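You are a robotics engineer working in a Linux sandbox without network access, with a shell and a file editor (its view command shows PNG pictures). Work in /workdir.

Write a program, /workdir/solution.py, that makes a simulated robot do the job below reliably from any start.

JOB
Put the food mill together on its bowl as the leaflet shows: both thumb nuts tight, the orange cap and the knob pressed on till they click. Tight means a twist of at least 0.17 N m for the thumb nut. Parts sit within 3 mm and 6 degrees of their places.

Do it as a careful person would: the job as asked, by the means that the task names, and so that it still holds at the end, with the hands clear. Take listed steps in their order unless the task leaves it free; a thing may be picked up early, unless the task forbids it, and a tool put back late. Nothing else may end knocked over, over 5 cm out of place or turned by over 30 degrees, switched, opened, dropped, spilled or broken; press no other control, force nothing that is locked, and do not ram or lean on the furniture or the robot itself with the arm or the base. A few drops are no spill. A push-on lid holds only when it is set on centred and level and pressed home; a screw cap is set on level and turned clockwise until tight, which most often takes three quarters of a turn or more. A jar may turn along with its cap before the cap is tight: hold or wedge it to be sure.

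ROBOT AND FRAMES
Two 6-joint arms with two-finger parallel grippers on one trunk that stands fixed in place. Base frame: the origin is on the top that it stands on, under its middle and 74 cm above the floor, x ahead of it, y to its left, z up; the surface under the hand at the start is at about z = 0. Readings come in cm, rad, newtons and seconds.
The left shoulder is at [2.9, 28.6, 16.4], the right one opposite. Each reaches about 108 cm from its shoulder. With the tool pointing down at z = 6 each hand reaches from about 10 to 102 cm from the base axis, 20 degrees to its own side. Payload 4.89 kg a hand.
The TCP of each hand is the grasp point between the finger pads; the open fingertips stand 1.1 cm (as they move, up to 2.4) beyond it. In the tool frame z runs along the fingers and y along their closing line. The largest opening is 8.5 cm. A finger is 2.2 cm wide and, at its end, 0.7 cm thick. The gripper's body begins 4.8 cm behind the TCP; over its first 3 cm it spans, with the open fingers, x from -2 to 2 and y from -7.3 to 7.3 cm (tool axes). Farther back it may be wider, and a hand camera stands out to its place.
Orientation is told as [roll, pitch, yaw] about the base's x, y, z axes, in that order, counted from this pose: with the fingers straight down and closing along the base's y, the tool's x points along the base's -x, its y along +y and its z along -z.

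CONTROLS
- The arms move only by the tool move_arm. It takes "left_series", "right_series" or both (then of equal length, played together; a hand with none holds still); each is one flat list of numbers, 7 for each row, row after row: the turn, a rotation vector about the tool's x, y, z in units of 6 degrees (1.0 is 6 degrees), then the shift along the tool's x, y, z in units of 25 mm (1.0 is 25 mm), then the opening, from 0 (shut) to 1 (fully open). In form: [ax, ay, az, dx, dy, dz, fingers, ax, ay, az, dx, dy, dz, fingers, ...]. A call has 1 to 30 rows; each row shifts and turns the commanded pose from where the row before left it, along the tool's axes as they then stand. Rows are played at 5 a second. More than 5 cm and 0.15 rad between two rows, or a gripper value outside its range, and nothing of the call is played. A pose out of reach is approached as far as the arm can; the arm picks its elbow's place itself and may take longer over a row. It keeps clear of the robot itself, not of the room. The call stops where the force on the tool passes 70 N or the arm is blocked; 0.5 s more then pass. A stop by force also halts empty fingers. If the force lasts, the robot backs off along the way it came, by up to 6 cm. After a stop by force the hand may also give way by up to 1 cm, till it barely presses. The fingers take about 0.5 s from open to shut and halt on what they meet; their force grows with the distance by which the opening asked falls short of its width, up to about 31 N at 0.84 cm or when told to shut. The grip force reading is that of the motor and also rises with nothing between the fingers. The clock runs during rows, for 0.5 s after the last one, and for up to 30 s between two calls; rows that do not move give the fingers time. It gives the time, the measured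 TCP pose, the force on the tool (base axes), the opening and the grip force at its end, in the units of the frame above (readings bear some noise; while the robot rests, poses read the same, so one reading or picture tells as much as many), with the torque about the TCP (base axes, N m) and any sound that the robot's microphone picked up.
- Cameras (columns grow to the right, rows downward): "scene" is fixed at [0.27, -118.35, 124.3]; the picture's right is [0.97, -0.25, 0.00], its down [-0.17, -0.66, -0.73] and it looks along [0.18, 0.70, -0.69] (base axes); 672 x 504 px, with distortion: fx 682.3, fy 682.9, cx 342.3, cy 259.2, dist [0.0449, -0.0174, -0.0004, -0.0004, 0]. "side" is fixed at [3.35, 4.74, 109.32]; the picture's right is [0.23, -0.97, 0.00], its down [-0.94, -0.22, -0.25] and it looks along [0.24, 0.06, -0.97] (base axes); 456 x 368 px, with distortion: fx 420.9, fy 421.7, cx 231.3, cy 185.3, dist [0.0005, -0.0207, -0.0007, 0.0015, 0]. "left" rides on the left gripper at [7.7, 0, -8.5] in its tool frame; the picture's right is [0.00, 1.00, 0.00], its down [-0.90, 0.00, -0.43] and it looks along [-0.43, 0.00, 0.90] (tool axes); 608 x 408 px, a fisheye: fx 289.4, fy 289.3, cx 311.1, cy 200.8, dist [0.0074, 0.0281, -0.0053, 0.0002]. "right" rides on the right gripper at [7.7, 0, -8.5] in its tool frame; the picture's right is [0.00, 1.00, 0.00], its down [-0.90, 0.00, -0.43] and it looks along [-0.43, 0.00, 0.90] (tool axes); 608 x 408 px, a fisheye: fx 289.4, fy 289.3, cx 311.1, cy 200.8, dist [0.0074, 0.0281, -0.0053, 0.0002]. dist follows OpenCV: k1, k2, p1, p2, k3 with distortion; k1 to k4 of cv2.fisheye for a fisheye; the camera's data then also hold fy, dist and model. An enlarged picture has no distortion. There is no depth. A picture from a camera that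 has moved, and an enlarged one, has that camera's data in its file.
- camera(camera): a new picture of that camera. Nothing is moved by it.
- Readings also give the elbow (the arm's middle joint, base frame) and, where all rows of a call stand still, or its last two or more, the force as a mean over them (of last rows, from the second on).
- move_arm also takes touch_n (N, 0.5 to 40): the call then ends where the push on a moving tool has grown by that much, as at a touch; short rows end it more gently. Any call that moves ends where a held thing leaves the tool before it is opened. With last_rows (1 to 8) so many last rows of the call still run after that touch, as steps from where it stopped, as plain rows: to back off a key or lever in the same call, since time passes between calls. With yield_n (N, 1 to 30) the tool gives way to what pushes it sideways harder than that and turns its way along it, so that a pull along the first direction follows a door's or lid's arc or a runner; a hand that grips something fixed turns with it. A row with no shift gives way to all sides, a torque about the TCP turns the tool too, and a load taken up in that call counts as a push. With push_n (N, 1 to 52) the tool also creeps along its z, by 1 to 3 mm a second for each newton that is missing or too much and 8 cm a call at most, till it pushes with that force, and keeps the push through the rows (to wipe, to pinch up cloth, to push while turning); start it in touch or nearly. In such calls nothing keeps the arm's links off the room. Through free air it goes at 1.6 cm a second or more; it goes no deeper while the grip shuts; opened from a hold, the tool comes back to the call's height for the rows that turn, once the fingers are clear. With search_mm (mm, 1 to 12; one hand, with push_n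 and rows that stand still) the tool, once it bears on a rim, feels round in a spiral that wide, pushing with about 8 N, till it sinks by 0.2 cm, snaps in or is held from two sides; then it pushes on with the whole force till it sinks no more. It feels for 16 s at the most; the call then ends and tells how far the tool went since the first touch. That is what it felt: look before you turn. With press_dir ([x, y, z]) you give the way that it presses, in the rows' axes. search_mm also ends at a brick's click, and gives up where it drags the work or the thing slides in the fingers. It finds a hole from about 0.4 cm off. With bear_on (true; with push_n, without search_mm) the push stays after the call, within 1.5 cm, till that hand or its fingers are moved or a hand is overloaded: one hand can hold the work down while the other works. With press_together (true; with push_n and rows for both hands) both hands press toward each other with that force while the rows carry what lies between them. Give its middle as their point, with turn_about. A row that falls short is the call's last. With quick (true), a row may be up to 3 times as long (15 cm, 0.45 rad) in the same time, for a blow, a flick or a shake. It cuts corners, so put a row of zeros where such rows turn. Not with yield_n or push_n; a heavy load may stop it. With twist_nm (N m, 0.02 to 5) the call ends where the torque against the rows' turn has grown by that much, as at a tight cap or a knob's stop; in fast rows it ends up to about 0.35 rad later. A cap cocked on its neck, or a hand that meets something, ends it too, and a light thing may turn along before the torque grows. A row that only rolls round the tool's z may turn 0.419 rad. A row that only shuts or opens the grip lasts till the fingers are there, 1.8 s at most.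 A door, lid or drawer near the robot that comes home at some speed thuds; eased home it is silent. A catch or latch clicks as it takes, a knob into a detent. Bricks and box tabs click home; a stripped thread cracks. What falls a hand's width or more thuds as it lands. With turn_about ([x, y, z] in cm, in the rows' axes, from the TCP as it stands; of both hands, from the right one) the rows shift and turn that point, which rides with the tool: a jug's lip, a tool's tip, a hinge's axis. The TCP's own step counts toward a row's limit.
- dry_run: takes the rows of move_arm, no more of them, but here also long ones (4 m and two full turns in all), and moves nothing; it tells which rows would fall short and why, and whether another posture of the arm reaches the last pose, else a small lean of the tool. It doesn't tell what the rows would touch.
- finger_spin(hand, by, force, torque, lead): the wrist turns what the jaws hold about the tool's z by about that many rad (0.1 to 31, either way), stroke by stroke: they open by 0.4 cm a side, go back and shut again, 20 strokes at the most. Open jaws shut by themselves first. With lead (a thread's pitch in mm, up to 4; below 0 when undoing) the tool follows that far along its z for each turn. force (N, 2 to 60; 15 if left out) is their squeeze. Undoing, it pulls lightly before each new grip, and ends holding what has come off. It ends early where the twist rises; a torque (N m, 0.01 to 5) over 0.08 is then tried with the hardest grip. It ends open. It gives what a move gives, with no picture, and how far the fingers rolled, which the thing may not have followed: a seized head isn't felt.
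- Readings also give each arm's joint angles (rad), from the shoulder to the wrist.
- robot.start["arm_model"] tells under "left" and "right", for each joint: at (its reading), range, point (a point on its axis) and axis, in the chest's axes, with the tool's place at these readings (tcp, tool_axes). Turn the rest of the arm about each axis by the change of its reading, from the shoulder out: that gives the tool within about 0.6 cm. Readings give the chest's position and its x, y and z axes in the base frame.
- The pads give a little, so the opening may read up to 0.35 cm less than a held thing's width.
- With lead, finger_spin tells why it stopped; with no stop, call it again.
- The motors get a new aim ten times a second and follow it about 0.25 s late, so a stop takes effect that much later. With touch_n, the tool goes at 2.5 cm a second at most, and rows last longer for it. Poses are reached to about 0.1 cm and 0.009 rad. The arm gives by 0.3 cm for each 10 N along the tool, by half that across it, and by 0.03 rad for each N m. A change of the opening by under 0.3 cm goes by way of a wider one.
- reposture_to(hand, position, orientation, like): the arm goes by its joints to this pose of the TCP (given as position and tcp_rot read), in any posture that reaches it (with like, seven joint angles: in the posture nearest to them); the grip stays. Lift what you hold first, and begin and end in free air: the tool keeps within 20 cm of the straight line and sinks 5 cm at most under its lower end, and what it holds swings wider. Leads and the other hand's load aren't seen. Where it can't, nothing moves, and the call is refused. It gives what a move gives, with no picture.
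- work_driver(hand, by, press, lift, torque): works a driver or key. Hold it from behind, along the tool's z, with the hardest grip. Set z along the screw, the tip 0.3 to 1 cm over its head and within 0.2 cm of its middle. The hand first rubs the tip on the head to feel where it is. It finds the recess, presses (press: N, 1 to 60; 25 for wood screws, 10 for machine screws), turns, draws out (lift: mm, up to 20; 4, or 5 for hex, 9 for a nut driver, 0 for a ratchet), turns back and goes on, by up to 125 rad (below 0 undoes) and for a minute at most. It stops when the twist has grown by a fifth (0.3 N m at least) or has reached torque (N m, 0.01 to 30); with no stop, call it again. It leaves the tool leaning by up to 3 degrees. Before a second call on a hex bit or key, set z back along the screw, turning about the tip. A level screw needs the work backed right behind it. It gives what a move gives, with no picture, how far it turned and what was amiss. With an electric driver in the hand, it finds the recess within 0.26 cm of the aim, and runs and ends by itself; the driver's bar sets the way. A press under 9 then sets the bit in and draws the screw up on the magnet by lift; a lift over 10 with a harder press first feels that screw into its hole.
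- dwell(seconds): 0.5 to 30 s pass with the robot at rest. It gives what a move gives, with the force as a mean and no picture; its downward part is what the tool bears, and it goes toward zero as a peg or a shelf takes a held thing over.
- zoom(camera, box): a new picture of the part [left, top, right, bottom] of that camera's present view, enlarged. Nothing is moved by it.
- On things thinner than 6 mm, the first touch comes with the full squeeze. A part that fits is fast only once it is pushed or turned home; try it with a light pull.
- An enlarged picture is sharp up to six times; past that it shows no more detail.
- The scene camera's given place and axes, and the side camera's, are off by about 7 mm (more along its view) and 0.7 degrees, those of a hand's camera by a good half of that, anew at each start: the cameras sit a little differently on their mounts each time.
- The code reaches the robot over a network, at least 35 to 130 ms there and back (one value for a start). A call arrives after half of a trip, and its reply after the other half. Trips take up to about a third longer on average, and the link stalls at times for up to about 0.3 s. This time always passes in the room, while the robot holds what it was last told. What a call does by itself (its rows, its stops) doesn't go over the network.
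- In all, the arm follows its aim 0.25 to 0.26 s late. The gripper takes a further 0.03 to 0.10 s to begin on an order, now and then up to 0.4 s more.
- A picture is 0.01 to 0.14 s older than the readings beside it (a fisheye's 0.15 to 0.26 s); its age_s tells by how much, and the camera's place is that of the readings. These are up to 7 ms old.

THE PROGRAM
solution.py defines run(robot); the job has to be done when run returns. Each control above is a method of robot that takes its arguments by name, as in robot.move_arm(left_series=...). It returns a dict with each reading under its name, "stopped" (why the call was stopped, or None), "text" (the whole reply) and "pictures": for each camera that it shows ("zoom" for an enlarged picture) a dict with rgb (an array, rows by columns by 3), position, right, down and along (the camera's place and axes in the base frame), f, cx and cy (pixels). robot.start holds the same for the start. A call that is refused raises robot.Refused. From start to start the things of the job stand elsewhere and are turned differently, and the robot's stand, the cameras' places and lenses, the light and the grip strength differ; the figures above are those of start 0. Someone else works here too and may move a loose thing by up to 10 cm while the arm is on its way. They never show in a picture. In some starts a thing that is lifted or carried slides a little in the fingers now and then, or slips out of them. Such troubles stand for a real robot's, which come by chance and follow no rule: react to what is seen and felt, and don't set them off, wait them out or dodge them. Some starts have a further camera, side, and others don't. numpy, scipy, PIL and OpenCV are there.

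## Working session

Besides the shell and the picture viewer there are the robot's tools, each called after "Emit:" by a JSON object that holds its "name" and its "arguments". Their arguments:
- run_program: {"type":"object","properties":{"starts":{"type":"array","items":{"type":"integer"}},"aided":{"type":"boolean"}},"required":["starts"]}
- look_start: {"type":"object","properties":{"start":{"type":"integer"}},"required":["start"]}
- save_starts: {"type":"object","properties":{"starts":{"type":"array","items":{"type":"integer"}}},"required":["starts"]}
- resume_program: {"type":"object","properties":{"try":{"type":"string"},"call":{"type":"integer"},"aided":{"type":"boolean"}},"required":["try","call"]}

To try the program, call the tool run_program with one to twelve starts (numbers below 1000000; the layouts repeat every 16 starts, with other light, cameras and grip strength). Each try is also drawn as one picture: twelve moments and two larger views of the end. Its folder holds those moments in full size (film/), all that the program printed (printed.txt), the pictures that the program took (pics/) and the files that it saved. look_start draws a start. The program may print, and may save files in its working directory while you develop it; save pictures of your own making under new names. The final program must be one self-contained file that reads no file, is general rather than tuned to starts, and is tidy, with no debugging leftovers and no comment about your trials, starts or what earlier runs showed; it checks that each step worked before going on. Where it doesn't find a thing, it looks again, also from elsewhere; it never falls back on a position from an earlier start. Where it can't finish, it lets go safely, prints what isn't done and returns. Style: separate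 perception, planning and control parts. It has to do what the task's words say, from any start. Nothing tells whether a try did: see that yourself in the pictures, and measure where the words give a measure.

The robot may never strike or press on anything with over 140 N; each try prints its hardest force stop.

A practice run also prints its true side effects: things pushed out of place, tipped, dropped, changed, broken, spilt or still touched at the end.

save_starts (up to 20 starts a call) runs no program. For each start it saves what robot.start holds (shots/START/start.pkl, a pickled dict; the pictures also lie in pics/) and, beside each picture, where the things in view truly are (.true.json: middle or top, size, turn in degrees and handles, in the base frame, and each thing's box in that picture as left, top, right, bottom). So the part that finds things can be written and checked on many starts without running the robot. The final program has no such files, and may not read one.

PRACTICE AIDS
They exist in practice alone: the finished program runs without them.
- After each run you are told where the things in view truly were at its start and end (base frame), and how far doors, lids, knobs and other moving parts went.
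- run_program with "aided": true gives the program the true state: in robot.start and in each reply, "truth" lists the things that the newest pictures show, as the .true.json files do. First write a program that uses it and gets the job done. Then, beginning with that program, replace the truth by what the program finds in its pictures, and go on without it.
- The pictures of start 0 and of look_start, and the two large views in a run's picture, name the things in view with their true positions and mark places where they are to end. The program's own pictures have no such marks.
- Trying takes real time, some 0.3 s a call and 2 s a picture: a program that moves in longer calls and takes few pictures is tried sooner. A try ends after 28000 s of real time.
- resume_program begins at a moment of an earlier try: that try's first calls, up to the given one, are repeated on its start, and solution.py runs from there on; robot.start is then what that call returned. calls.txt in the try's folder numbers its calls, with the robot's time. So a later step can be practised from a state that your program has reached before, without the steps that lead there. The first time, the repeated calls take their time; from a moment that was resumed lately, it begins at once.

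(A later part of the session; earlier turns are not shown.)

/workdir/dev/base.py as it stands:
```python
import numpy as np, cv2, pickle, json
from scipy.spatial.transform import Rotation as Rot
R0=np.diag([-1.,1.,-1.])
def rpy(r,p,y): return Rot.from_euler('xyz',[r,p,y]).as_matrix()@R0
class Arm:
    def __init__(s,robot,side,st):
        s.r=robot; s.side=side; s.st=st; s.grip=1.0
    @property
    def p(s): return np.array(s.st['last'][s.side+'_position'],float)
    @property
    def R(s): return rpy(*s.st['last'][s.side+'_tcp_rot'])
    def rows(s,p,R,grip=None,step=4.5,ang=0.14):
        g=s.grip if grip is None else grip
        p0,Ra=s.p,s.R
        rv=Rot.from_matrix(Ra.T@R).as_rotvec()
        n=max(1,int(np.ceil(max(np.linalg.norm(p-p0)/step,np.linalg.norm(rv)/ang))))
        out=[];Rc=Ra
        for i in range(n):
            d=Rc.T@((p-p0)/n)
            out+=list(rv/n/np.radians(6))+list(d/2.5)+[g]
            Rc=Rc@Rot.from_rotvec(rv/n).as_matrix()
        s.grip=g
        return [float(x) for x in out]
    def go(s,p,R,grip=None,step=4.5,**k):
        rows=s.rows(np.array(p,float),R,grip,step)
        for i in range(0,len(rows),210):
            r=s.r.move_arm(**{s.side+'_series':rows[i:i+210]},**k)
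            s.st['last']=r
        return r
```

```bash
cd /workdir; ls -R runs/002_start0; cat runs/002_start0/calls.txt; head -c 5000 runs/002_start0/printed.txt
```

```text
runs/002_start0:
calls.txt
film
film.png
pics
printed.txt
solution.py

runs/002_start0/film:
00_0s.png
01_0s.png
02_0s.png
03_5s.png
04_5s.png
05_5s.png
06_5s.png
07_5s.png
08_5s.png
09_6s.png
10_6s.png
11_6s.png

runs/002_start0/pics:
000_left.json
000_left.png
000_right.json
000_right.png
000_scene.json
000_scene.png
000_side.json
000_side.png
003_left.json
003_left.png
004_zoom.json
004_zoom.png
005_zoom.json
005_zoom.png
006_zoom.json
006_zoom.png
007_zoom.json
007_zoom.png
008_zoom.json
008_zoom.png
009_zoom.json
009_zoom.png
012_zoom.json
012_zoom.png
013_zoom.json
013_zoom.png
014_zoom.json
014_zoom.png
015_zoom.json
015_zoom.png
1 1.5 s move_arm
2 2.9 s move_arm
3 3.0 s camera
4 3.1 s zoom
5 3.2 s zoom
6 3.3 s zoom
7 3.4 s zoom
8 3.5 s zoom
9 3.6 s zoom
10 5.4 s move_arm
11 5.5 s zoom
12 5.7 s zoom
13 5.8 s zoom
14 5.9 s zoom
time: 1.5
left_position: [43.3, 19.5, 31.37]
left_tcp_rot: [-0.002, 0.0, 0.0]
left_wrist_force: [0.0, 0.8, 0.3]
left_wrist_torque: [-0.02, 0.01, 0.01]
left_gripper_width: 8.54
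left_finger_force: 0.1
left_joint angles: [0.23, -0.182, 0.0, 1.82, 1.637, 1.569, 0.23]
left_elbow: [-1.64, 43.14, 57.99]
right_position: [34.91, -29.98, 30.12]
right_tcp_rot: [0.005, -0.005, 0.0]
right_wrist_force: [0.0, 0.9, 0.8]
right_wrist_torque: [-0.01, 0.03, 0.0]
right_gripper_width: 8.52
right_finger_force: 0.2
right_joint angles: [-0.054, -0.518, 0.0, 2.065, 1.55, 1.564, -0.054]
right_elbow: [-15.17, -39.96, 53.32]
right joints allow a turn about the tool's z of: [2.967, -2.967]
chest position: [-0.01, -0.0, 16.41]
chest axes: [[1.0, -0.0001, 0.0], [0.0001, 1.0, 0.0], [0.0, 0.0, 1.0]]
['stopped', 'text', 'time', 'left_position', 'left_tcp_rot', 'left_wrist_force', 'left_wrist_torque', 'left_gripper_width', 'left_finger_force', 'left_joint angles', 'left_elbow', 'right_position', 'right_tcp_rot', 'right_wrist_force', 'right_wrist_torque', 'right_gripper_width', 'right_finger_force', 'right_joint angles', 'right_elbow', "right joints allow a turn about the tool's z of", 'chest position', 'chest axes', 'truth', 'pictures'] []
time: 2.9
left_position: [38.04, 7.05, 25.94]
left_tcp_rot: [0.003, -0.546, -0.001]
left_wrist_force: [0.4, -0.2, 0.0]
left_wrist_torque: [0.01, 0.04, 0.02]
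left_gripper_width: 8.54
left_finger_force: 0.1
left_joint angles: [0.723, -0.171, 0.0, 2.157, 2.412, 1.923, 0.644]
left_elbow: [-0.14, 46.28, 58.28]
right_position: [34.95, -29.97, 30.13]
right_tcp_rot: [0.0, -0.002, 0.0]
right_wrist_force: [-0.2, 0.1, -0.6]
right_wrist_torque: [0.0, -0.01, 0.02]
right_gripper_width: 8.52
right_finger_force: 0.0
right_joint angles: [-0.047, -0.513, 0.0, 2.061, 1.548, 1.571, -0.049]
right_elbow: [-14.64, -40.29, 53.36]
left joints allow a turn about the tool's z of: [3.665, -2.269]
chest position: [-0.01, -0.0, 16.41]
chest axes: [[1.0, 0.0, 0.0], [0.0, 1.0, 0.0], [0.0, 0.0, 1.0]]
taken ['stopped', 'text', 'taken', 'truth', 'pictures']
{'position': array([27.06,  7.11, 29.13]), 'right': array([0.0013, 1.    , 0.0032]), 'down': array([ 0.5483, -0.0034,  0.8363]), 'along': array([ 8.363e-01,  6.000e-04, -5.483e-01]), 'f': 427.2, 'cx': 306.4, 'cy': 443.7, 'age_s': 0.225, 'rgb': (608, 608, 3)}
{'position': array([27.06,  7.11, 29.13]), 'right': array([0.0016, 1.    , 0.0028]), 'down': array([ 0.5484, -0.0032,  0.8363]), 'along': array([ 8.363e-01,  2.000e-04, -5.484e-01]), 'f': 465.8, 'cx': 306.3, 'cy': 284.6, 'age_s': 0.235, 'rgb': (608, 608, 3)}
{'position': array([27.06,  7.12, 29.1 ]), 'right': array([0.0019, 1.    , 0.0026]), 'down': array([ 0.5483, -0.0032,  0.8363]), 'along': array([ 8.363e-01, -1.000e-04, -5.483e-01]), 'f': 880.3, 'cx': 611.4, 'cy': 687.0, 'age_s': 0.222, 'rgb': (608, 608, 3)}
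{'position': array([27.06,  7.12, 29.1 ]), 'right': array([0.0019, 1.    , 0.0024]), 'down': array([ 0.5483, -0.0032,  0.8363]), 'along': array([ 8.363e-01, -2.000e-04, -5.483e-01]), 'f': 903.0, 'cx': 38.1, 'cy': 691.5, 'age_s': 0.232, 'rgb': (608, 608, 3)}
{'position': array([27.06,  7.12, 29.1 ]), 'right': array([0.002 , 1.    , 0.0024]), 'down': array([ 0.5483, -0.0031,  0.8363]), 'along': array([ 8.363e-01, -3.000e-04, -5.483e-01]), 'f': 967.9, 'cx': 611.7, 'cy': 365.0, 'age_s': 0.208, 'rgb': (608, 608, 3)}
{'position': array([27.06,  7.12, 29.1 ]), 'right': array([0.0021, 1.    , 0.0025]), 'down': array([ 0.5483, -0.0031,  0.8363]), 'along': array([ 8.363e-01, -4.000e-04, -5.483e-01]), 'f': 990.5, 'cx': 38.8, 'cy': 365.3, 'age_s': 0.218, 'rgb': (608, 608, 3)}
time: 5.4
left_position: [29.97, 29.93, 29.8]
left_tcp_rot: [-0.007, -0.011, -0.004]
left_wrist_force: [0.5, -0.7, 0.5]
left_wrist_torque: [-0.02, 0.01, 0.01]
left_gripper_width: 8.54
left_finger_force: 0.1
left_joint angles: [-0.063, -0.661, 0.0, 2.131, 1.48, 1.564, -0.066]
left_elbow: [-19.69, 39.49, 50.16]
right_position: [34.95, -30.0, 30.12]
right_tcp_rot: [0.0, -0.002, 0.0]
right_wrist_force: [-0.2, 0.4, 0.5]
right_wrist_torque: [-0.01, 0.02, 0.01]
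right_gripper_width: 8.52
right_finger_force: 0.0
right_joint angles: [-0.049, -0.515, 0.0, 2.061, 1.548, 1.571, -0.049]
right_elbow: [-14.64, -40.29, 53.36]
left joints allow a turn about the tool's z of: [2.967, -2.967]
chest position: [-0.01, -0.0, 16.41]
chest axes: [[1.0, 0.0, 0.0], [0.0, 1.0, 0.0], [0.0, 0.0, 1.0]]
{'position': array([   0.27, -118.35,  124.3 ]), 'right': array([ 0.9675, -0.2528,  0.    ]), 'down': array([-0.1736, -0.6643, -0.7271]), 'along': array([ 0.1838,  0.7034, -0.6866]), 'f': 1646.8, 'cx': 41.5, 'cy': 334.9, 'age_s': 0.112, 'rgb': (506, 672, 3)}
{'position': array([  3.35,   4.74, 109.32]), 'right': array([ 0.2269, -0.9739,  0.    ]), 'down': array([-0.9442, -0.2199, -0.2452]), 'along': array([ 0.2389,  0.0556, -0.9695]), 'f': 1010.6, 'cx': 99.4, 'cy': 438.4, 'age_s': 0.119, 'rgb': (373, 456, 3)}
{'position': array([  3.35,   4.74, 109.32]), 'right': array([ 0.2269, -0.9739,  0.    ]), '
```

```bash
cd /workdir; python3 -c "
import cv2,numpy as np
P='runs/002_start0/pics/'
r=lambda n: cv2.rotate(cv2.imread(P+n+'.png'),cv2.ROTATE_180)
cv2.imwrite('v/a.png',np.vstack([np.hstack([r('004_zoom'),r('005_zoom')]),np.hstack([r('007_zoom'),r('006_zoom')])]))
"
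```

```text
(no output)
```

View /workdir/v/a.png

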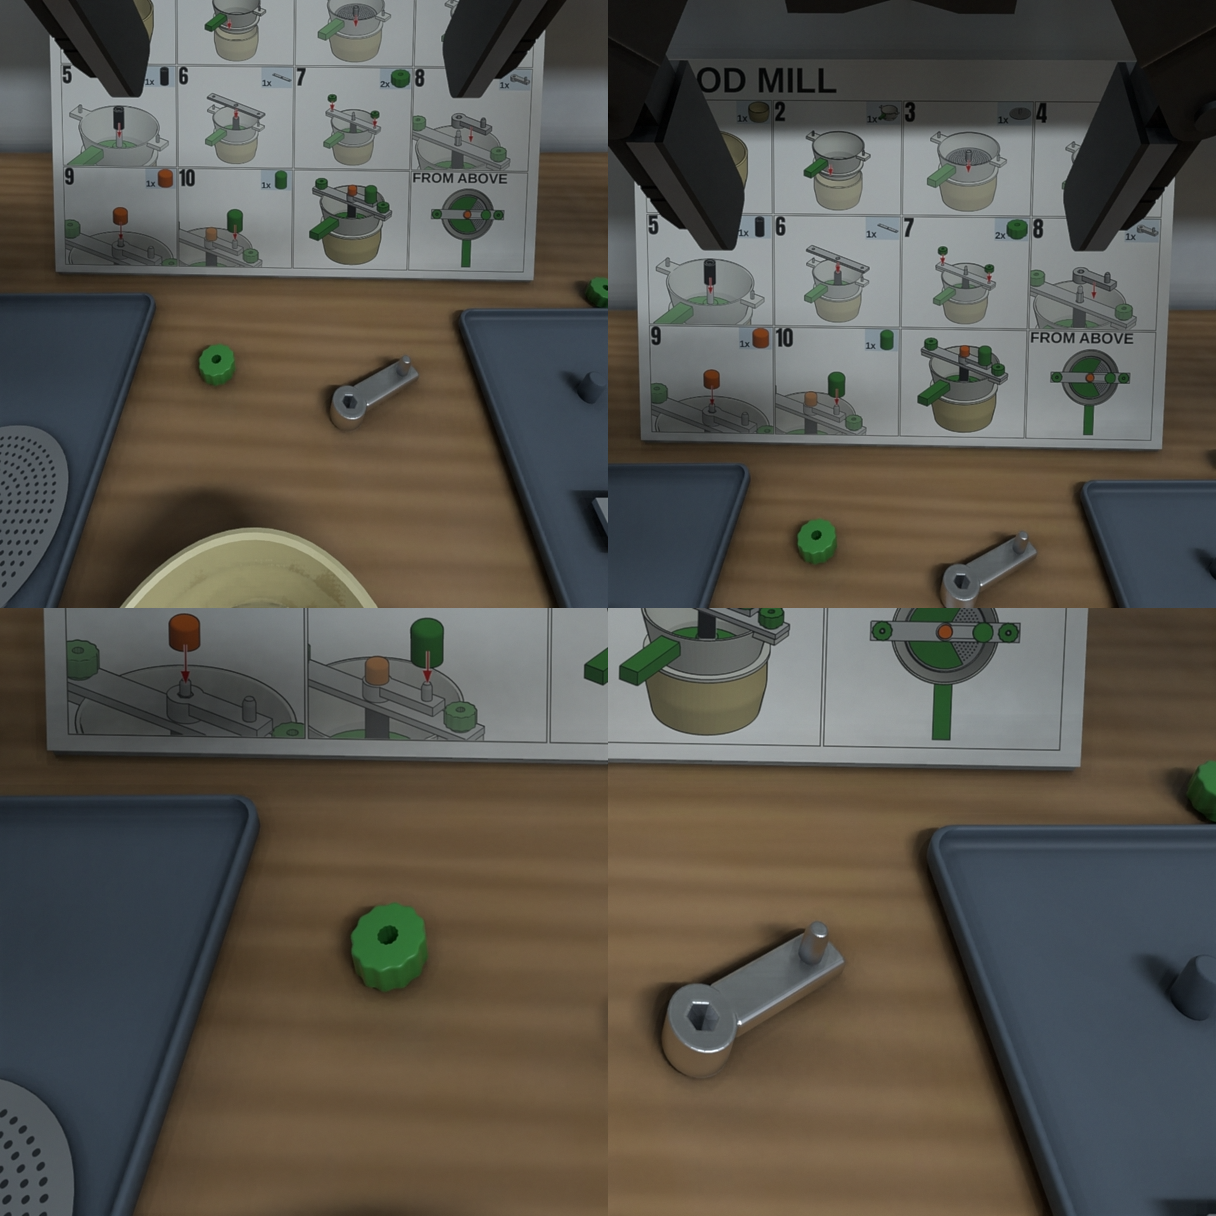

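```bash
cd /workdir; cat >> dev/base.py <<'EOF'
def proj(c,P):
    P=np.atleast_2d(np.array(P,float))-np.array(c['position'])
    x,y,z=P@np.array(c['right']),P@np.array(c['down']),P@np.array(c['along'])
    a,b=x/z,y/z; m=c.get('model')
    if m=='fisheye':
        r=np.hypot(x,y); t=np.arctan2(r,z); k=c['dist']
        td=t*(1+k[0]*t**2+k[1]*t**4+k[2]*t**6+k[3]*t**8)
        a,b=x/np.maximum(r,1e-9)*td,y/np.maximum(r,1e-9)*td
    elif m=='radial':
        k=c['dist']; r2=a*a+b*b; s=1+k[0]*r2+k[1]*r2**2+k[4]*r2**3
        a,b=a*s+2*k[2]*a*b+k[3]*(r2+2*a*a), b*s+k[2]*(r2+2*b*b)+2*k[3]*a*b
    return np.stack([c['f']*a+c['cx'],c.get('fy',c['f'])*b+c['cy']],1)
def handcam(robot,A):
    c=dict(robot.start['pictures'][A.side]) if A.side in robot.start['pictures'] else None
    R=A.R
    c['position']=A.p+R@np.array([7.7,0,-8.5]); c['right']=R@np.array([0,1.,0]); c['down']=R@np.array([-.9022,0,-.4313]); c['along']=R@np.array([-.4313,0,.9022])
    return c
def zoomat(robot,A,P,rad):
    c=handcam(robot,A); u=proj(c,P)[0]; h=max(8,rad/np.linalg.norm(np.array(P)-c['position'])*c['f'])
    box=[int(max(0,u[0]-h)),int(max(0,u[1]-h)),int(min(607,u[0]+h)),int(min(407,u[1]+h))]
    return robot.zoom(camera=A.side,box=box)['pictures']['zoom']
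def save(name,pic):
    pickle.dump(pic,open(name+'.pkl','wb')); cv2.imwrite(name+'.png',pic['rgb'][:,:,::-1])
def lookpose(P,dist,tilt,yaw):
    """camera at dist from P, viewing direction tilted from vertical by tilt toward heading yaw; P seen 15 deg above picture centre"""
    R=Rot.from_euler('z',yaw).as_matrix()@rpy(0,-(tilt-np.radians(10)),0)
    d=Rot.from_euler('z',yaw).as_matrix()@np.array([np.sin(tilt),0,-np.cos(tilt)])
    return np.array(P)-d*dist-R@np.array([7.7,0,-8.5]),R
EOF
cat > dev/e2.py <<'EOF'
def run(robot):
    st={'last':robot.start}
    L=Arm(robot,'left',st); R=Arm(robot,'right',st)
    T={}
    for t in robot.start['truth']: T.setdefault(t['name'],t)
    print(robot.start['truth'])
    R.go([35,-35,30],rpy(0,0,0))
    L.go([36,7,30],rpy(0,-0.6,0)); robot.dwell(seconds=0.5)
    for i in range(3):
        for j in range(4):
            h=[19.5,11.8,4.5][i]
            save(f'leaf{i}{j}',zoomat(robot,L,[52.9+h*0.7,7.4+15-10*j,h],6))
    L.go([36,20,30],rpy(0,0,0))
    def views(A,name,rad,vs):
        P=np.array(T[name]['centre'])
        for k,(d,t,y) in enumerate(vs):
            p,Rr=lookpose(P,d,np.radians(t),np.radians(y))
            p2=A.p.copy(); p2[2]=max(p2[2],p[2],20); A.go(p2,A.R)
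            q=p.copy(); q[2]=p2[2]; A.go(q,Rr); A.go(p,Rr); st['last']=robot.dwell(seconds=0.5)
            print(name,k,p,A.p)
            save(name.replace(' ','_')+str(k),zoomat(robot,A,P,rad))
    views(L,'mill hopper',11,[(26,0,0),(26,40,60),(24,60,0)])
    views(L,'sieve disc',5.5,[(20,0,0),(22,50,60)])
    views(L,'puree bowl',7,[(24,0,0),(24,50,-90)])
    L.go([35,30,30],rpy(0,0,0))
    views(R,'mill paddle',6,[(24,0,90),(24,45,90),(24,60,130)])
    views(R,'spacer sleeve',2.5,[(18,0,0),(18,50,0)])
    views(R,'shaft cap',2.5,[(18,0,0),(18,50,-30)])
    views(R,'crank knob',2.5,[(20,0,90),(20,50,90)])
    views(R,'mill crank',4.2,[(20,0,30),(20,50,30)])
    views(R,'bridge bar',10,[(20,0,0),(20,50,0),(22,60,90)])
    views(R,'crank tray',13,[(25,0,0)])
EOF
cat dev/base.py dev/e2.py > solution.py
```

```text
(no output)
```

Emit:
{"name": "run_program", "arguments": {"starts": [0], "aided": true}}

```text
start 0: the program crashed; ended at 68 s after 72 calls; force stops 0; side effects: none; picture: runs/003_start0/film.png
truly, at the start (base frame, cm): puree bowl middle [27.5, 8.9, 3.5], turned 100.0 degrees; mill hopper middle [42.8, 44.4, 4.6], turned 131.0 degrees; sieve disc middle [35.6, 24.8, 1.7], turned -90.0 degrees; mill paddle middle [12.3, -10.9, 4.7], turned 161.0 degrees; spacer sleeve middle [25.8, -35.4, 1.8], turned -9.0 degrees; bridge bar middle [35.0, -18.0, 1.6], turned -90.0 degrees; mill crank middle [42.7, 1.8, 1.2], turned -59.0 degrees; thumb nut middle [50.6, -18.3, 0.8], turned 64.0 degrees; thumb nut middle [44.4, 12.8, 0.8], turned -160.0 degrees; shaft cap middle [30.6, -34.2, 0.8], turned 89.0 degrees; crank knob middle [26.9, -2.2, 1.7], turned 168.0 degrees; crank tray middle [38.0, -18.0, 1.2], turned -90.0 degrees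; food mill leaflet middle [62.5, 7.4, 13.3], turned -91.0 degrees; hopper tray middle [39.6, 33.7, 0.6], turned -90.0 degrees
truly, at the end (base frame, cm): puree bowl middle [27.5, 8.9, 3.5], turned 100.0 degrees; mill hopper middle [42.8, 44.4, 4.6], turned 131.0 degrees; sieve disc middle [35.6, 24.8, 1.7], turned -90.0 degrees; mill paddle middle [12.3, -10.9, 4.7], turned 161.0 degrees; spacer sleeve middle [25.8, -35.4, 1.8], turned -9.0 degrees; bridge bar middle [35.0, -18.0, 1.6], turned -90.0 degrees; mill crank middle [42.7, 1.8, 1.2], turned -59.0 degrees; thumb nut middle [50.6, -18.3, 0.8], turned 64.0 degrees; thumb nut middle [44.4, 12.8, 0.8], turned -160.0 degrees; shaft cap middle [30.6, -34.2, 0.8], turned 89.0 degrees; crank knob middle [26.9, -2.2, 1.7], turned 168.0 degrees; hopper tray middle [39.6, 33.7, 0.6], turned -90.0 degrees; crank tray middle [38.0, -18.0, 1.2], turned -90.0 degrees; food mill leaflet middle [62.5, 7.4, 13.3], turned -91.0 degrees
0.8], 'size': [2.4, 2.4, 1.6], 'yaw': -160.0, 'tilt': 0, 'foot_top_z': [0.0, 1.6]}, {'name': 'shaft cap', 'centre': [30.6, -34.2, 0.8], 'size': [1.8, 1.8, 1.6], 'yaw': 89.0, 'tilt': 0, 'foot_top_z': [0.0, 1.6]}, {'name': 'crank knob', 'centre': [26.9, -2.2, 1.7], 'size': [2.5, 2.5, 3.3], 'yaw': 168.0, 'tilt': 0, 'foot_top_z': [0.0, 3.3]}, {'name': 'crank tray', 'centre': [38.0, -18.0, 1.2], 'size': [25.0, 22.0, 2.4], 'yaw': -90.0, 'tilt': 0, 'foot_top_z': [0.0, 2.4]}, {'name': 'food mill leaflet', 'centre': [62.5, 7.4, 13.3], 'size': [42.0, 19.3, 26.5], 'yaw': -91.0, 'tilt': 0, 'foot_top_z': [0.0, 26.5]}, {'name': 'hopper tray', 'centre': [39.6, 33.7, 0.6], 'size': [30.0, 22.0, 1.2], 'yaw': -90.0, 'tilt': 0, 'foot_top_z': [0.0, 1.2]}]
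mill hopper 0 [48.90701019 44.4        20.89204313] [48.41 44.13 20.81]
mill hopper 1 [39.90295888 39.38217759 21.00593959] [39.89 39.36 20.93]
mill hopper 2 [33.47623267 44.4        17.03484753] [35.49 42.83 21.2 ]
sieve disc 0 [41.70701019 24.8        11.99204313] [41.32 24.76 12.08]
sieve disc 1 [32.85462957 20.04487893 14.27941424] [32.79 20.09 14.14]
puree bowl 0 [33.60701019  8.9        17.79204313] [33.44  9.   17.74]
puree bowl 1 [27.5        15.92282974 17.36498946] [27.56 15.8  17.5 ]
mill paddle 0 [12.3        -4.79298981 18.99204313] [12.37 -4.81 19.14]
mill paddle 1 [ 12.3        -16.6876923   19.12430893] [ 12.11 -15.57  19.71]
mill paddle 2 [ 18.29320212 -18.04242015  17.13484753] [ 12.49 -15.78  20.01]
spacer sleeve 0 [ 31.90701019 -35.4         10.09204313] [ 12.49 -15.78  20.01]
Traceback (most recent call last):
  File "solution.py", line 84, in run
    views(R,'spacer sleeve',2.5,[(18,0,0),(18,50,0)])
    ~~~~~^^^^^^^^^^^^^^^^^^^^^^^^^^^^^^^^^^^^^^^^^^^^
  File "solution.py", line 78, in views
    save(name.replace(' ','_')+str(k),zoomat(robot,A,P,rad))
                                      ~~~~~~^^^^^^^^^^^^^^^
  File "solution.py", line 50, in zoomat
    return robot.zoom(camera=A.side,box=box)['pictures']['zoom']
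           ~~~~~~~~~~^^^^^^^^^^^^^^^^^^^^^^^
Refused: -162 is not a number from 0 to 408
```

```bash
cd /workdir; ls runs/003_start0; cat > dev/mont.py <<'EOF'
import sys,cv2,numpy as np
def mont(files,out,cols=3,size=500,rot=False,label=True):
    ims=[]
    for f in files:
        i=cv2.imread(f) if isinstance(f,str) else f
        if rot: i=cv2.rotate(i,cv2.ROTATE_180)
        s=size/max(i.shape[:2]); i=cv2.resize(i,None,fx=s,fy=s,interpolation=cv2.INTER_AREA if s<1 else cv2.INTER_CUBIC)
        if label and isinstance(f,str): cv2.putText(i,f.split('/')[-1][:-4],(4,16),0,0.5,(0,255,255),1)
        ims.append(i)
    H=max(i.shape[0] for i in ims); W=max(i.shape[1] for i in ims)
    rows=(len(ims)+cols-1)//cols
    o=np.zeros((rows*H,cols*W,3),np.uint8)
    for k,i in enumerate(ims): o[k//cols*H:k//cols*H+i.shape[0],k%cols*W:k%cols*W+i.shape[1]]=i
    cv2.imwrite(out,o)
if __name__=='__main__':
    mont(sys.argv[5:],sys.argv[1],int(sys.argv[2]),int(sys.argv[3]),sys.argv[4]=='1')
EOF
python3 dev/mont.py v/a.png 4 400 1 runs/003_start0/leaf*.png;  python3 dev/mont.py v/b.png 3 560 1 runs/003_start0/{mill,sieve,puree}*.png
```

```text
calls.txt
film
film.png
leaf00.pkl
leaf00.png
leaf01.pkl
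leaf01.png
leaf02.pkl
leaf02.png
leaf03.pkl
leaf03.png
leaf10.pkl
leaf10.png
leaf11.pkl
leaf11.png
leaf12.pkl
leaf12.png
leaf13.pkl
leaf13.png
leaf20.pkl
leaf20.png
leaf21.pkl
leaf21.png
leaf22.pkl
leaf22.png
leaf23.pkl
leaf23.png
mill_hopper0.pkl
mill_hopper0.png
mill_hopper1.pkl
mill_hopper1.png
mill_hopper2.pkl
mill_hopper2.png
mill_paddle0.pkl
mill_paddle0.png
mill_paddle1.pkl
mill_paddle1.png
mill_paddle2.pkl
mill_paddle2.png
pics
printed.txt
puree_bowl0.pkl
puree_bowl0.png
puree_bowl1.pkl
puree_bowl1.png
sieve_disc0.pkl
sieve_disc0.png
sieve_disc1.pkl
sieve_disc1.png
solution.py
```

View /workdir/v/a.png

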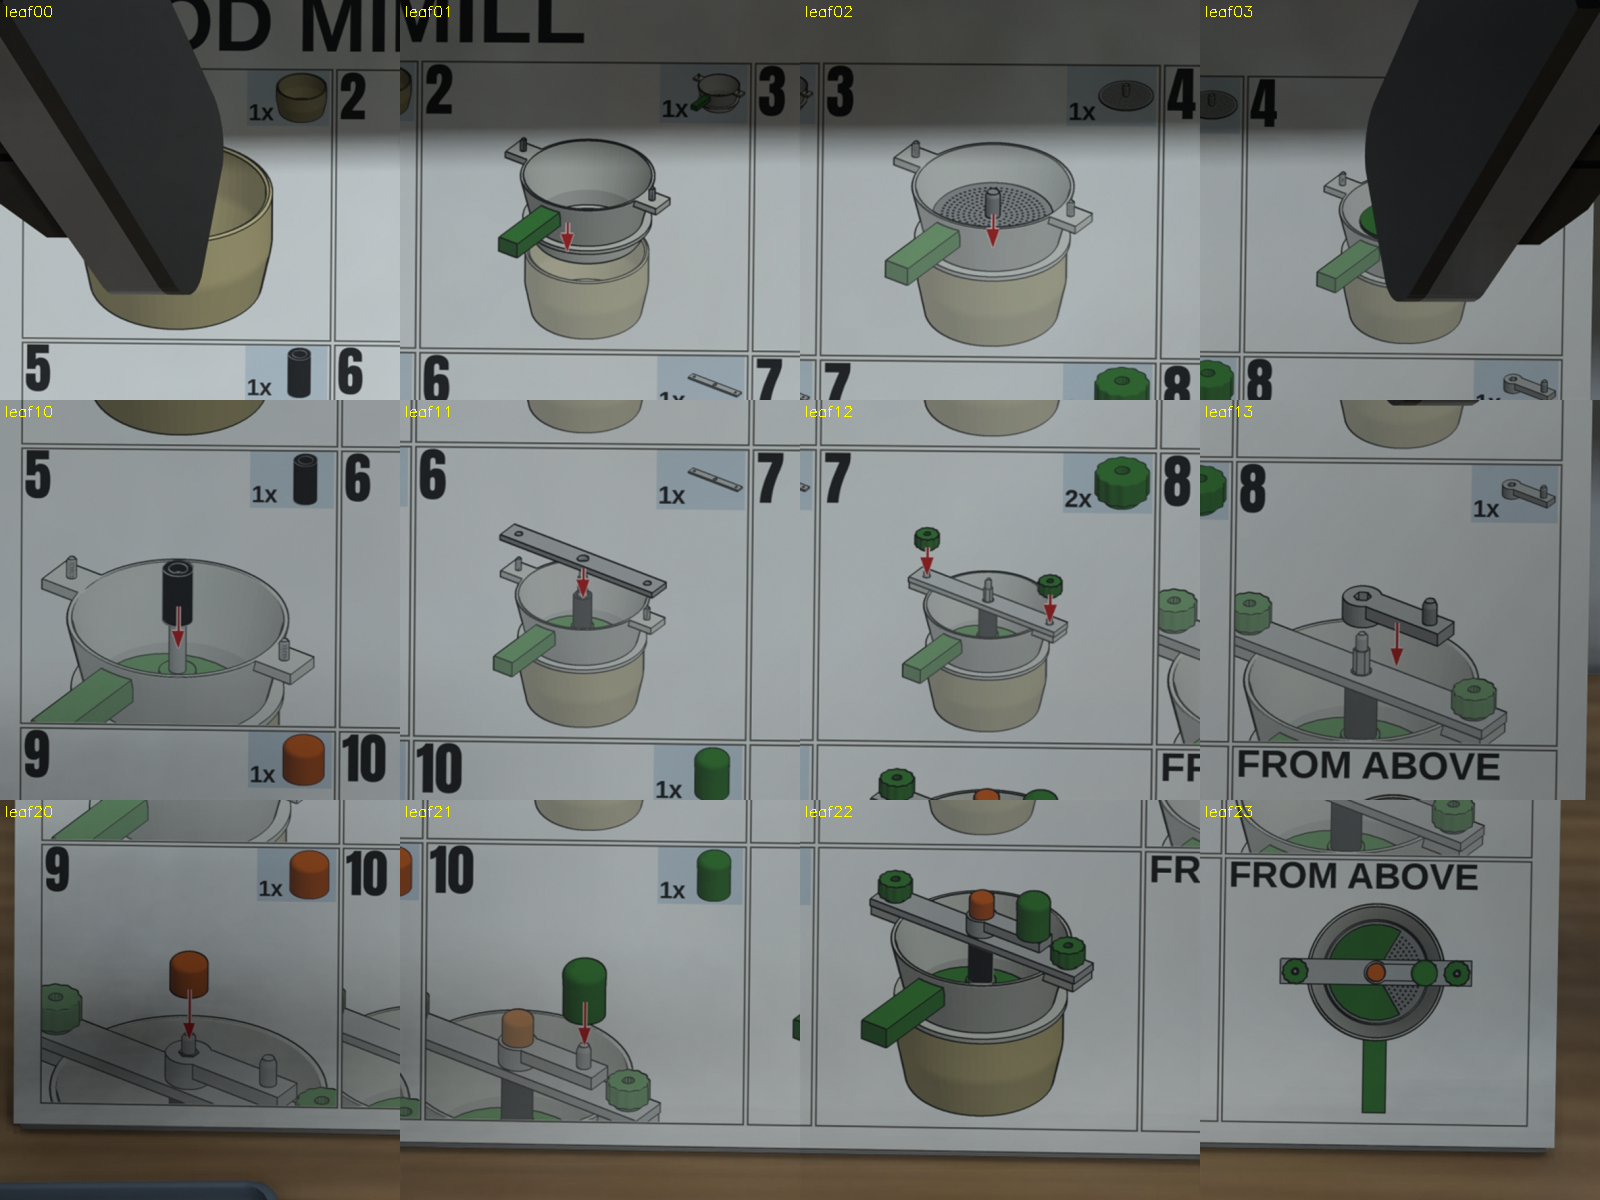

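View /workdir/v/b.png

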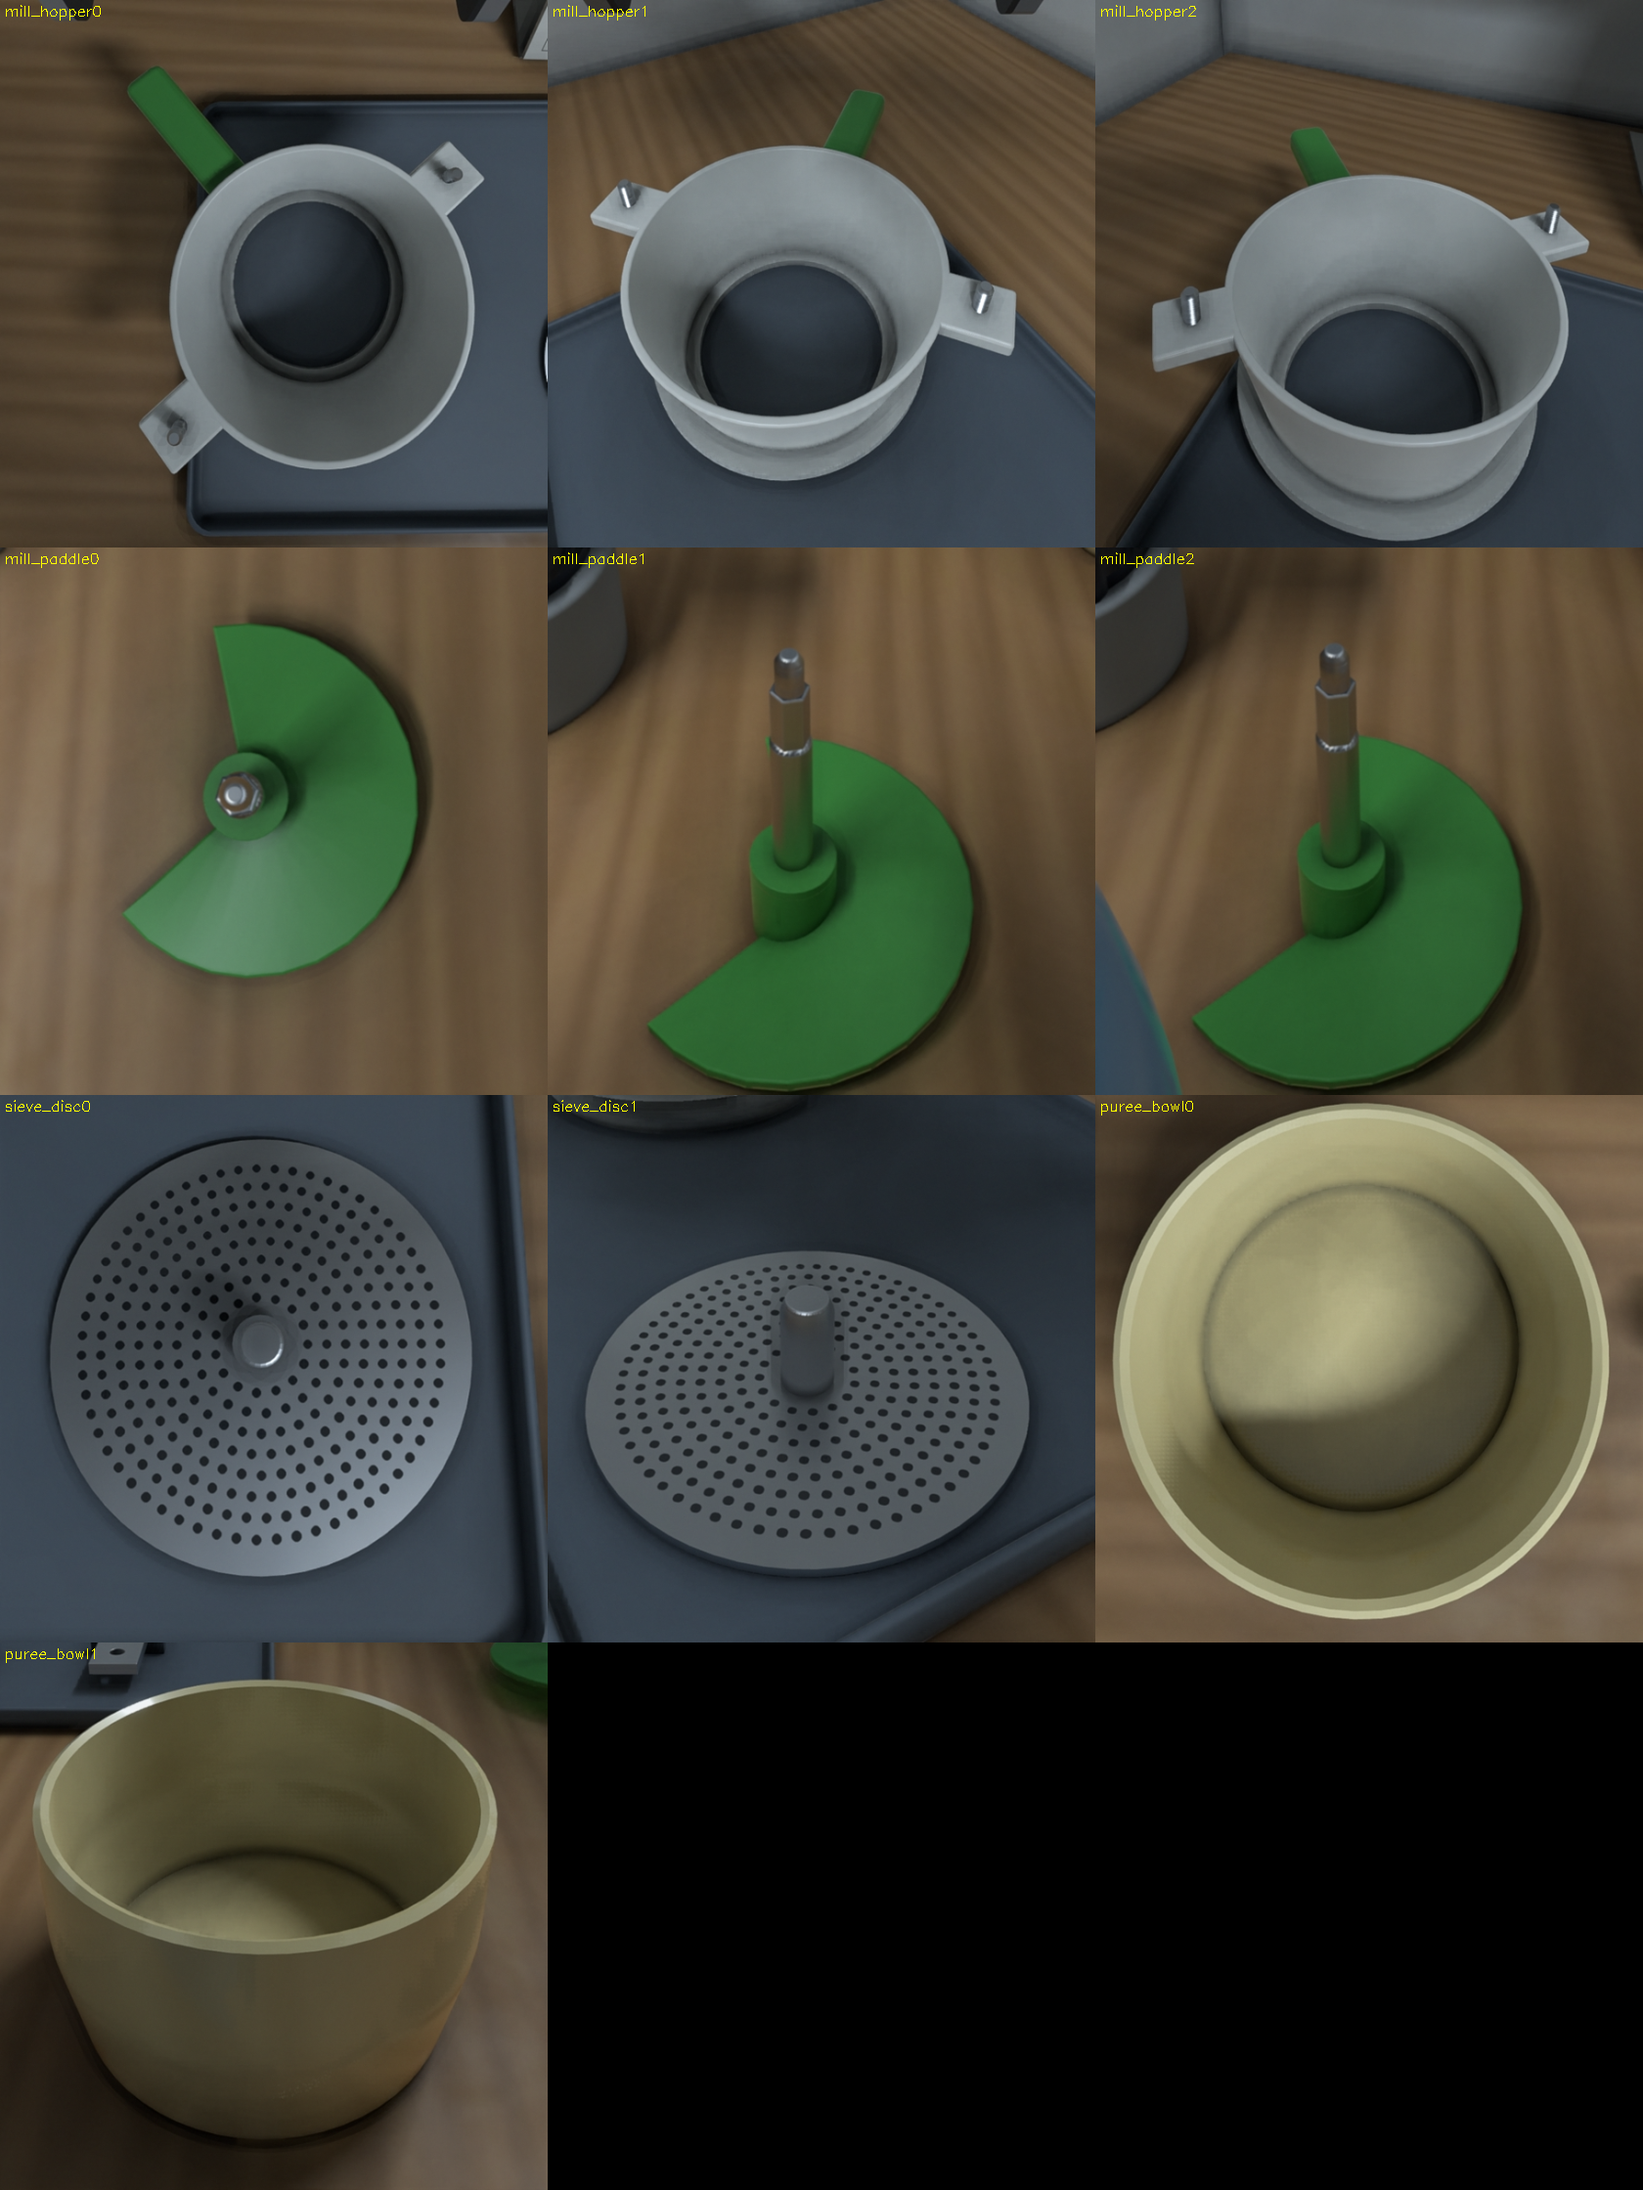

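View /workdir/runs/003_start0/film.png

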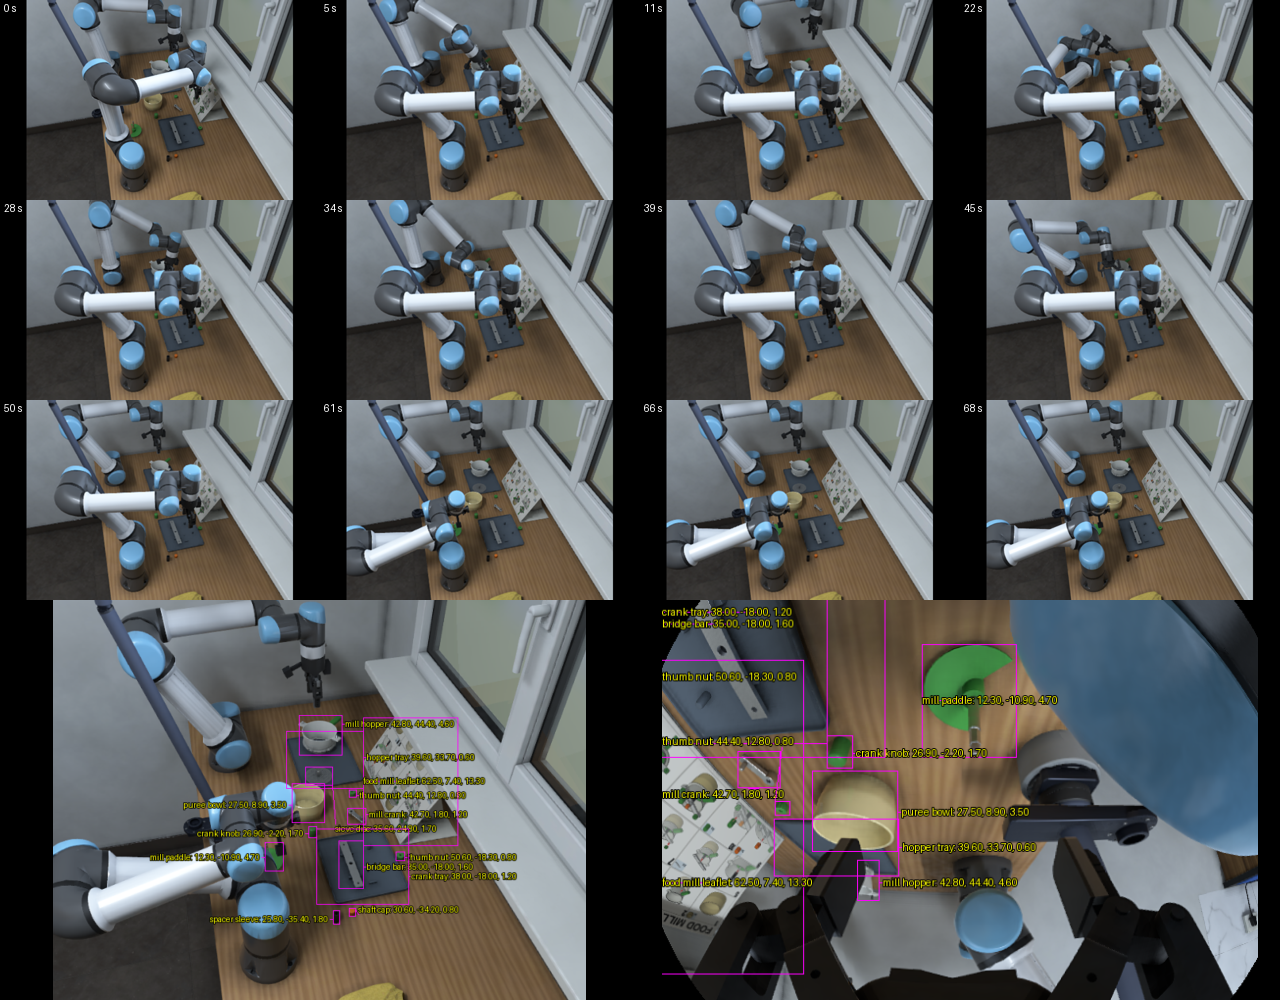

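```bash
cd /workdir; sed -i "s/            s.st\['last'\]=r/            s.st['last']=r\n            if r['stopped']: print('STOPPED',r['stopped'])/" dev/base.py; cat > dev/e3.py <<'EOF'
def run(robot):
    st={'last':robot.start}
    L=Arm(robot,'left',st); R=Arm(robot,'right',st)
    T={}
    for t in robot.start['truth']: T.setdefault(t['name'],t)
    R.go([35,-35,30],rpy(0,0,0))
    L.go([36,-2,30],rpy(0,-0.6,0)); st['last']=robot.dwell(seconds=0.5)
    save(f'leaf03',zoomat(robot,L,[52.9+19.5*0.7,7.4+15-30,19.5],6))
    L.go([35,35,30],rpy(0,0,0))
    def views(A,name,rad,vs):
        P=np.array(T[name]['centre'])
        for k,(d,t,y) in enumerate(vs):
            p,Rr=lookpose(P,d,np.radians(t),np.radians(y))
            p2=A.p.copy(); p2[2]=max(p2[2],p[2],20); A.go(p2,A.R)
            q=p.copy(); q[2]=p2[2]; A.go(q,Rr); A.go(p,Rr); st['last']=robot.dwell(seconds=0.5)
            print(name,k,p,A.p)
            try: save(name.replace(' ','_')+str(k),zoomat(robot,A,P,rad))
            except Exception as e: print(e)
    views(R,'spacer sleeve',2.5,[(18,0,0),(18,45,170)])
    views(R,'shaft cap',2.5,[(18,0,90),(18,45,170)])
    views(R,'crank knob',2.5,[(20,0,90),(20,50,120)])
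    views(R,'mill crank',4.2,[(20,0,30),(20,55,30)])
    views(R,'bridge bar',10,[(20,0,0),(22,50,170),(22,55,90)])
    views(R,'crank tray',13,[(25,0,0)])
    R.go([35,-20,25],rpy(0,0,0))
    for p in ([15.3,-28.1,2],[19.5,-32.5,2],[20.5,-24.6,1],[12.7,-12.9,1],[15.1,-16.6,1],[16.9,-20.1,1]):
        for yaw in (0,90,-90):
            rows=R.rows(np.array([p[0],p[1],25.]),rpy(0,0,np.radians(yaw)),step=50,ang=3)
            rows+=[0,0,0,0,0,(25-p[2])/2.5,1]
            r=robot.dry_run(right_series=rows); print(p,yaw,{k:v for k,v in r.items() if k not in('truth','text')})
EOF
cat dev/base.py dev/e3.py > solution.py
```

```text
(no output)
```

Emit:
{"name": "run_program", "arguments": {"starts": [0], "aided": true}}

```text
start 0: the program ran to its end; ended at 82 s after 84 calls; force stops 1, the hardest at 70 N; side effects: none; picture: runs/004_start0/film.png
truly, at the start (base frame, cm): puree bowl middle [27.5, 8.9, 3.5], turned 100.0 degrees; mill hopper middle [42.8, 44.4, 4.6], turned 131.0 degrees; sieve disc middle [35.6, 24.8, 1.7], turned -90.0 degrees; mill paddle middle [12.3, -10.9, 4.7], turned 161.0 degrees; spacer sleeve middle [25.8, -35.4, 1.8], turned -9.0 degrees; bridge bar middle [35.0, -18.0, 1.6], turned -90.0 degrees; mill crank middle [42.7, 1.8, 1.2], turned -59.0 degrees; thumb nut middle [50.6, -18.3, 0.8], turned 64.0 degrees; thumb nut middle [44.4, 12.8, 0.8], turned -160.0 degrees; shaft cap middle [30.6, -34.2, 0.8], turned 89.0 degrees; crank knob middle [26.9, -2.2, 1.7], turned 168.0 degrees; crank tray middle [38.0, -18.0, 1.2], turned -90.0 degrees; food mill leaflet middle [62.5, 7.4, 13.3], turned -91.0 degrees; hopper tray middle [39.6, 33.7, 0.6], turned -90.0 degrees
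truly, at the end (base frame, cm): puree bowl middle [27.5, 8.9, 3.5], turned 100.0 degrees; mill hopper middle [42.8, 44.4, 4.6], turned 131.0 degrees; sieve disc middle [35.6, 24.8, 1.7], turned -90.0 degrees; mill paddle middle [12.3, -10.9, 4.7], turned 161.0 degrees; spacer sleeve middle [25.8, -35.4, 1.8], turned -9.0 degrees; bridge bar middle [35.0, -18.0, 1.6], turned -90.0 degrees; mill crank middle [42.7, 1.8, 1.2], turned -59.0 degrees; thumb nut middle [50.6, -18.3, 0.8], turned 64.0 degrees; thumb nut middle [44.4, 12.8, 0.8], turned -160.0 degrees; shaft cap middle [30.6, -34.2, 0.8], turned 89.0 degrees; crank knob middle [26.9, -2.2, 1.7], turned 168.0 degrees; crank tray middle [38.0, -18.0, 1.2], turned -90.0 degrees; hopper tray middle [39.6, 33.7, 0.6], turned -90.0 degrees; food mill leaflet middle [62.5, 7.4, 13.3], turned -91.0 degrees
 fall short': "row 2 (row 2: the arm would meet the robot's body; short by 22.1 cm and 0.0 rad; no clear posture reaches the last pose from here; it does with the tool turned by [-0.262, 0.0, 0.0] rad about the base axes)", 'pictures': {}}
[20.5, -24.6, 1] 0 {'stopped': None, 'right hand would fall short': "row 2 (row 2: the arm would meet the robot's body; short by 7.3 cm and 0.0 rad; no clear posture reaches the last pose from here; it does with the tool turned by [-0.262, 0.0, 0.0] rad about the base axes)", 'pictures': {}}
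[20.5, -24.6, 1] 90 {'stopped': None, 'right hand would fall short': "row 2 (row 2: the arm would meet the robot's body; short by 3.3 cm and 0.0 rad; no clear posture reaches the last pose from here; it does with the tool turned by [0.0, -0.262, 0.0] rad about the base axes)", 'pictures': {}}
[20.5, -24.6, 1] -90 {'stopped': None, 'right hand would fall short': "row 2 (row 2: the arm would meet the robot's body; short by 3.3 cm and 0.0 rad; no clear posture reaches the last pose from here; it does with the tool turned by [0.0, 0.262, 0.0] rad about the base axes)", 'pictures': {}}
[12.7, -12.9, 1] 0 {'stopped': None, 'every row is in reach': '', 'pictures': {}}
[12.7, -12.9, 1] 90 {'stopped': None, 'every row is in reach': '', 'pictures': {}}
[12.7, -12.9, 1] -90 {'stopped': None, 'every row is in reach': '', 'pictures': {}}
[15.1, -16.6, 1] 0 {'stopped': None, 'every row is in reach': '', 'pictures': {}}
[15.1, -16.6, 1] 90 {'stopped': None, 'every row is in reach': '', 'pictures': {}}
[15.1, -16.6, 1] -90 {'stopped': None, 'every row is in reach': '', 'pictures': {}}
[16.9, -20.1, 1] 0 {'stopped': None, 'right hand would fall short': "row 2 (row 2: the arm would meet the robot's body; short by 2.1 cm and 0.0 rad; no clear posture reaches the last pose from here; it does with the tool turned by [-0.262, 0.0, 0.0] rad about the base axes)", 'pictures': {}}
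[16.9, -20.1, 1] 90 {'stopped': None, 'right hand would fall short': "row 2 (row 2: the arm would meet the robot's body; short by 1.6 cm and 0.0 rad; no clear posture reaches the last pose from here; it does with the tool turned by [0.0, -0.262, 0.0] rad about the base axes)", 'pictures': {}}
[16.9, -20.1, 1] -90 {'stopped': None, 'right hand would fall short': "row 2 (row 2: the arm would meet the robot's body; short by 1.6 cm and 0.0 rad; no clear posture reaches the last pose from here; it does with the tool turned by [0.0, 0.262, 0.0] rad about the base axes)", 'pictures': {}}
```

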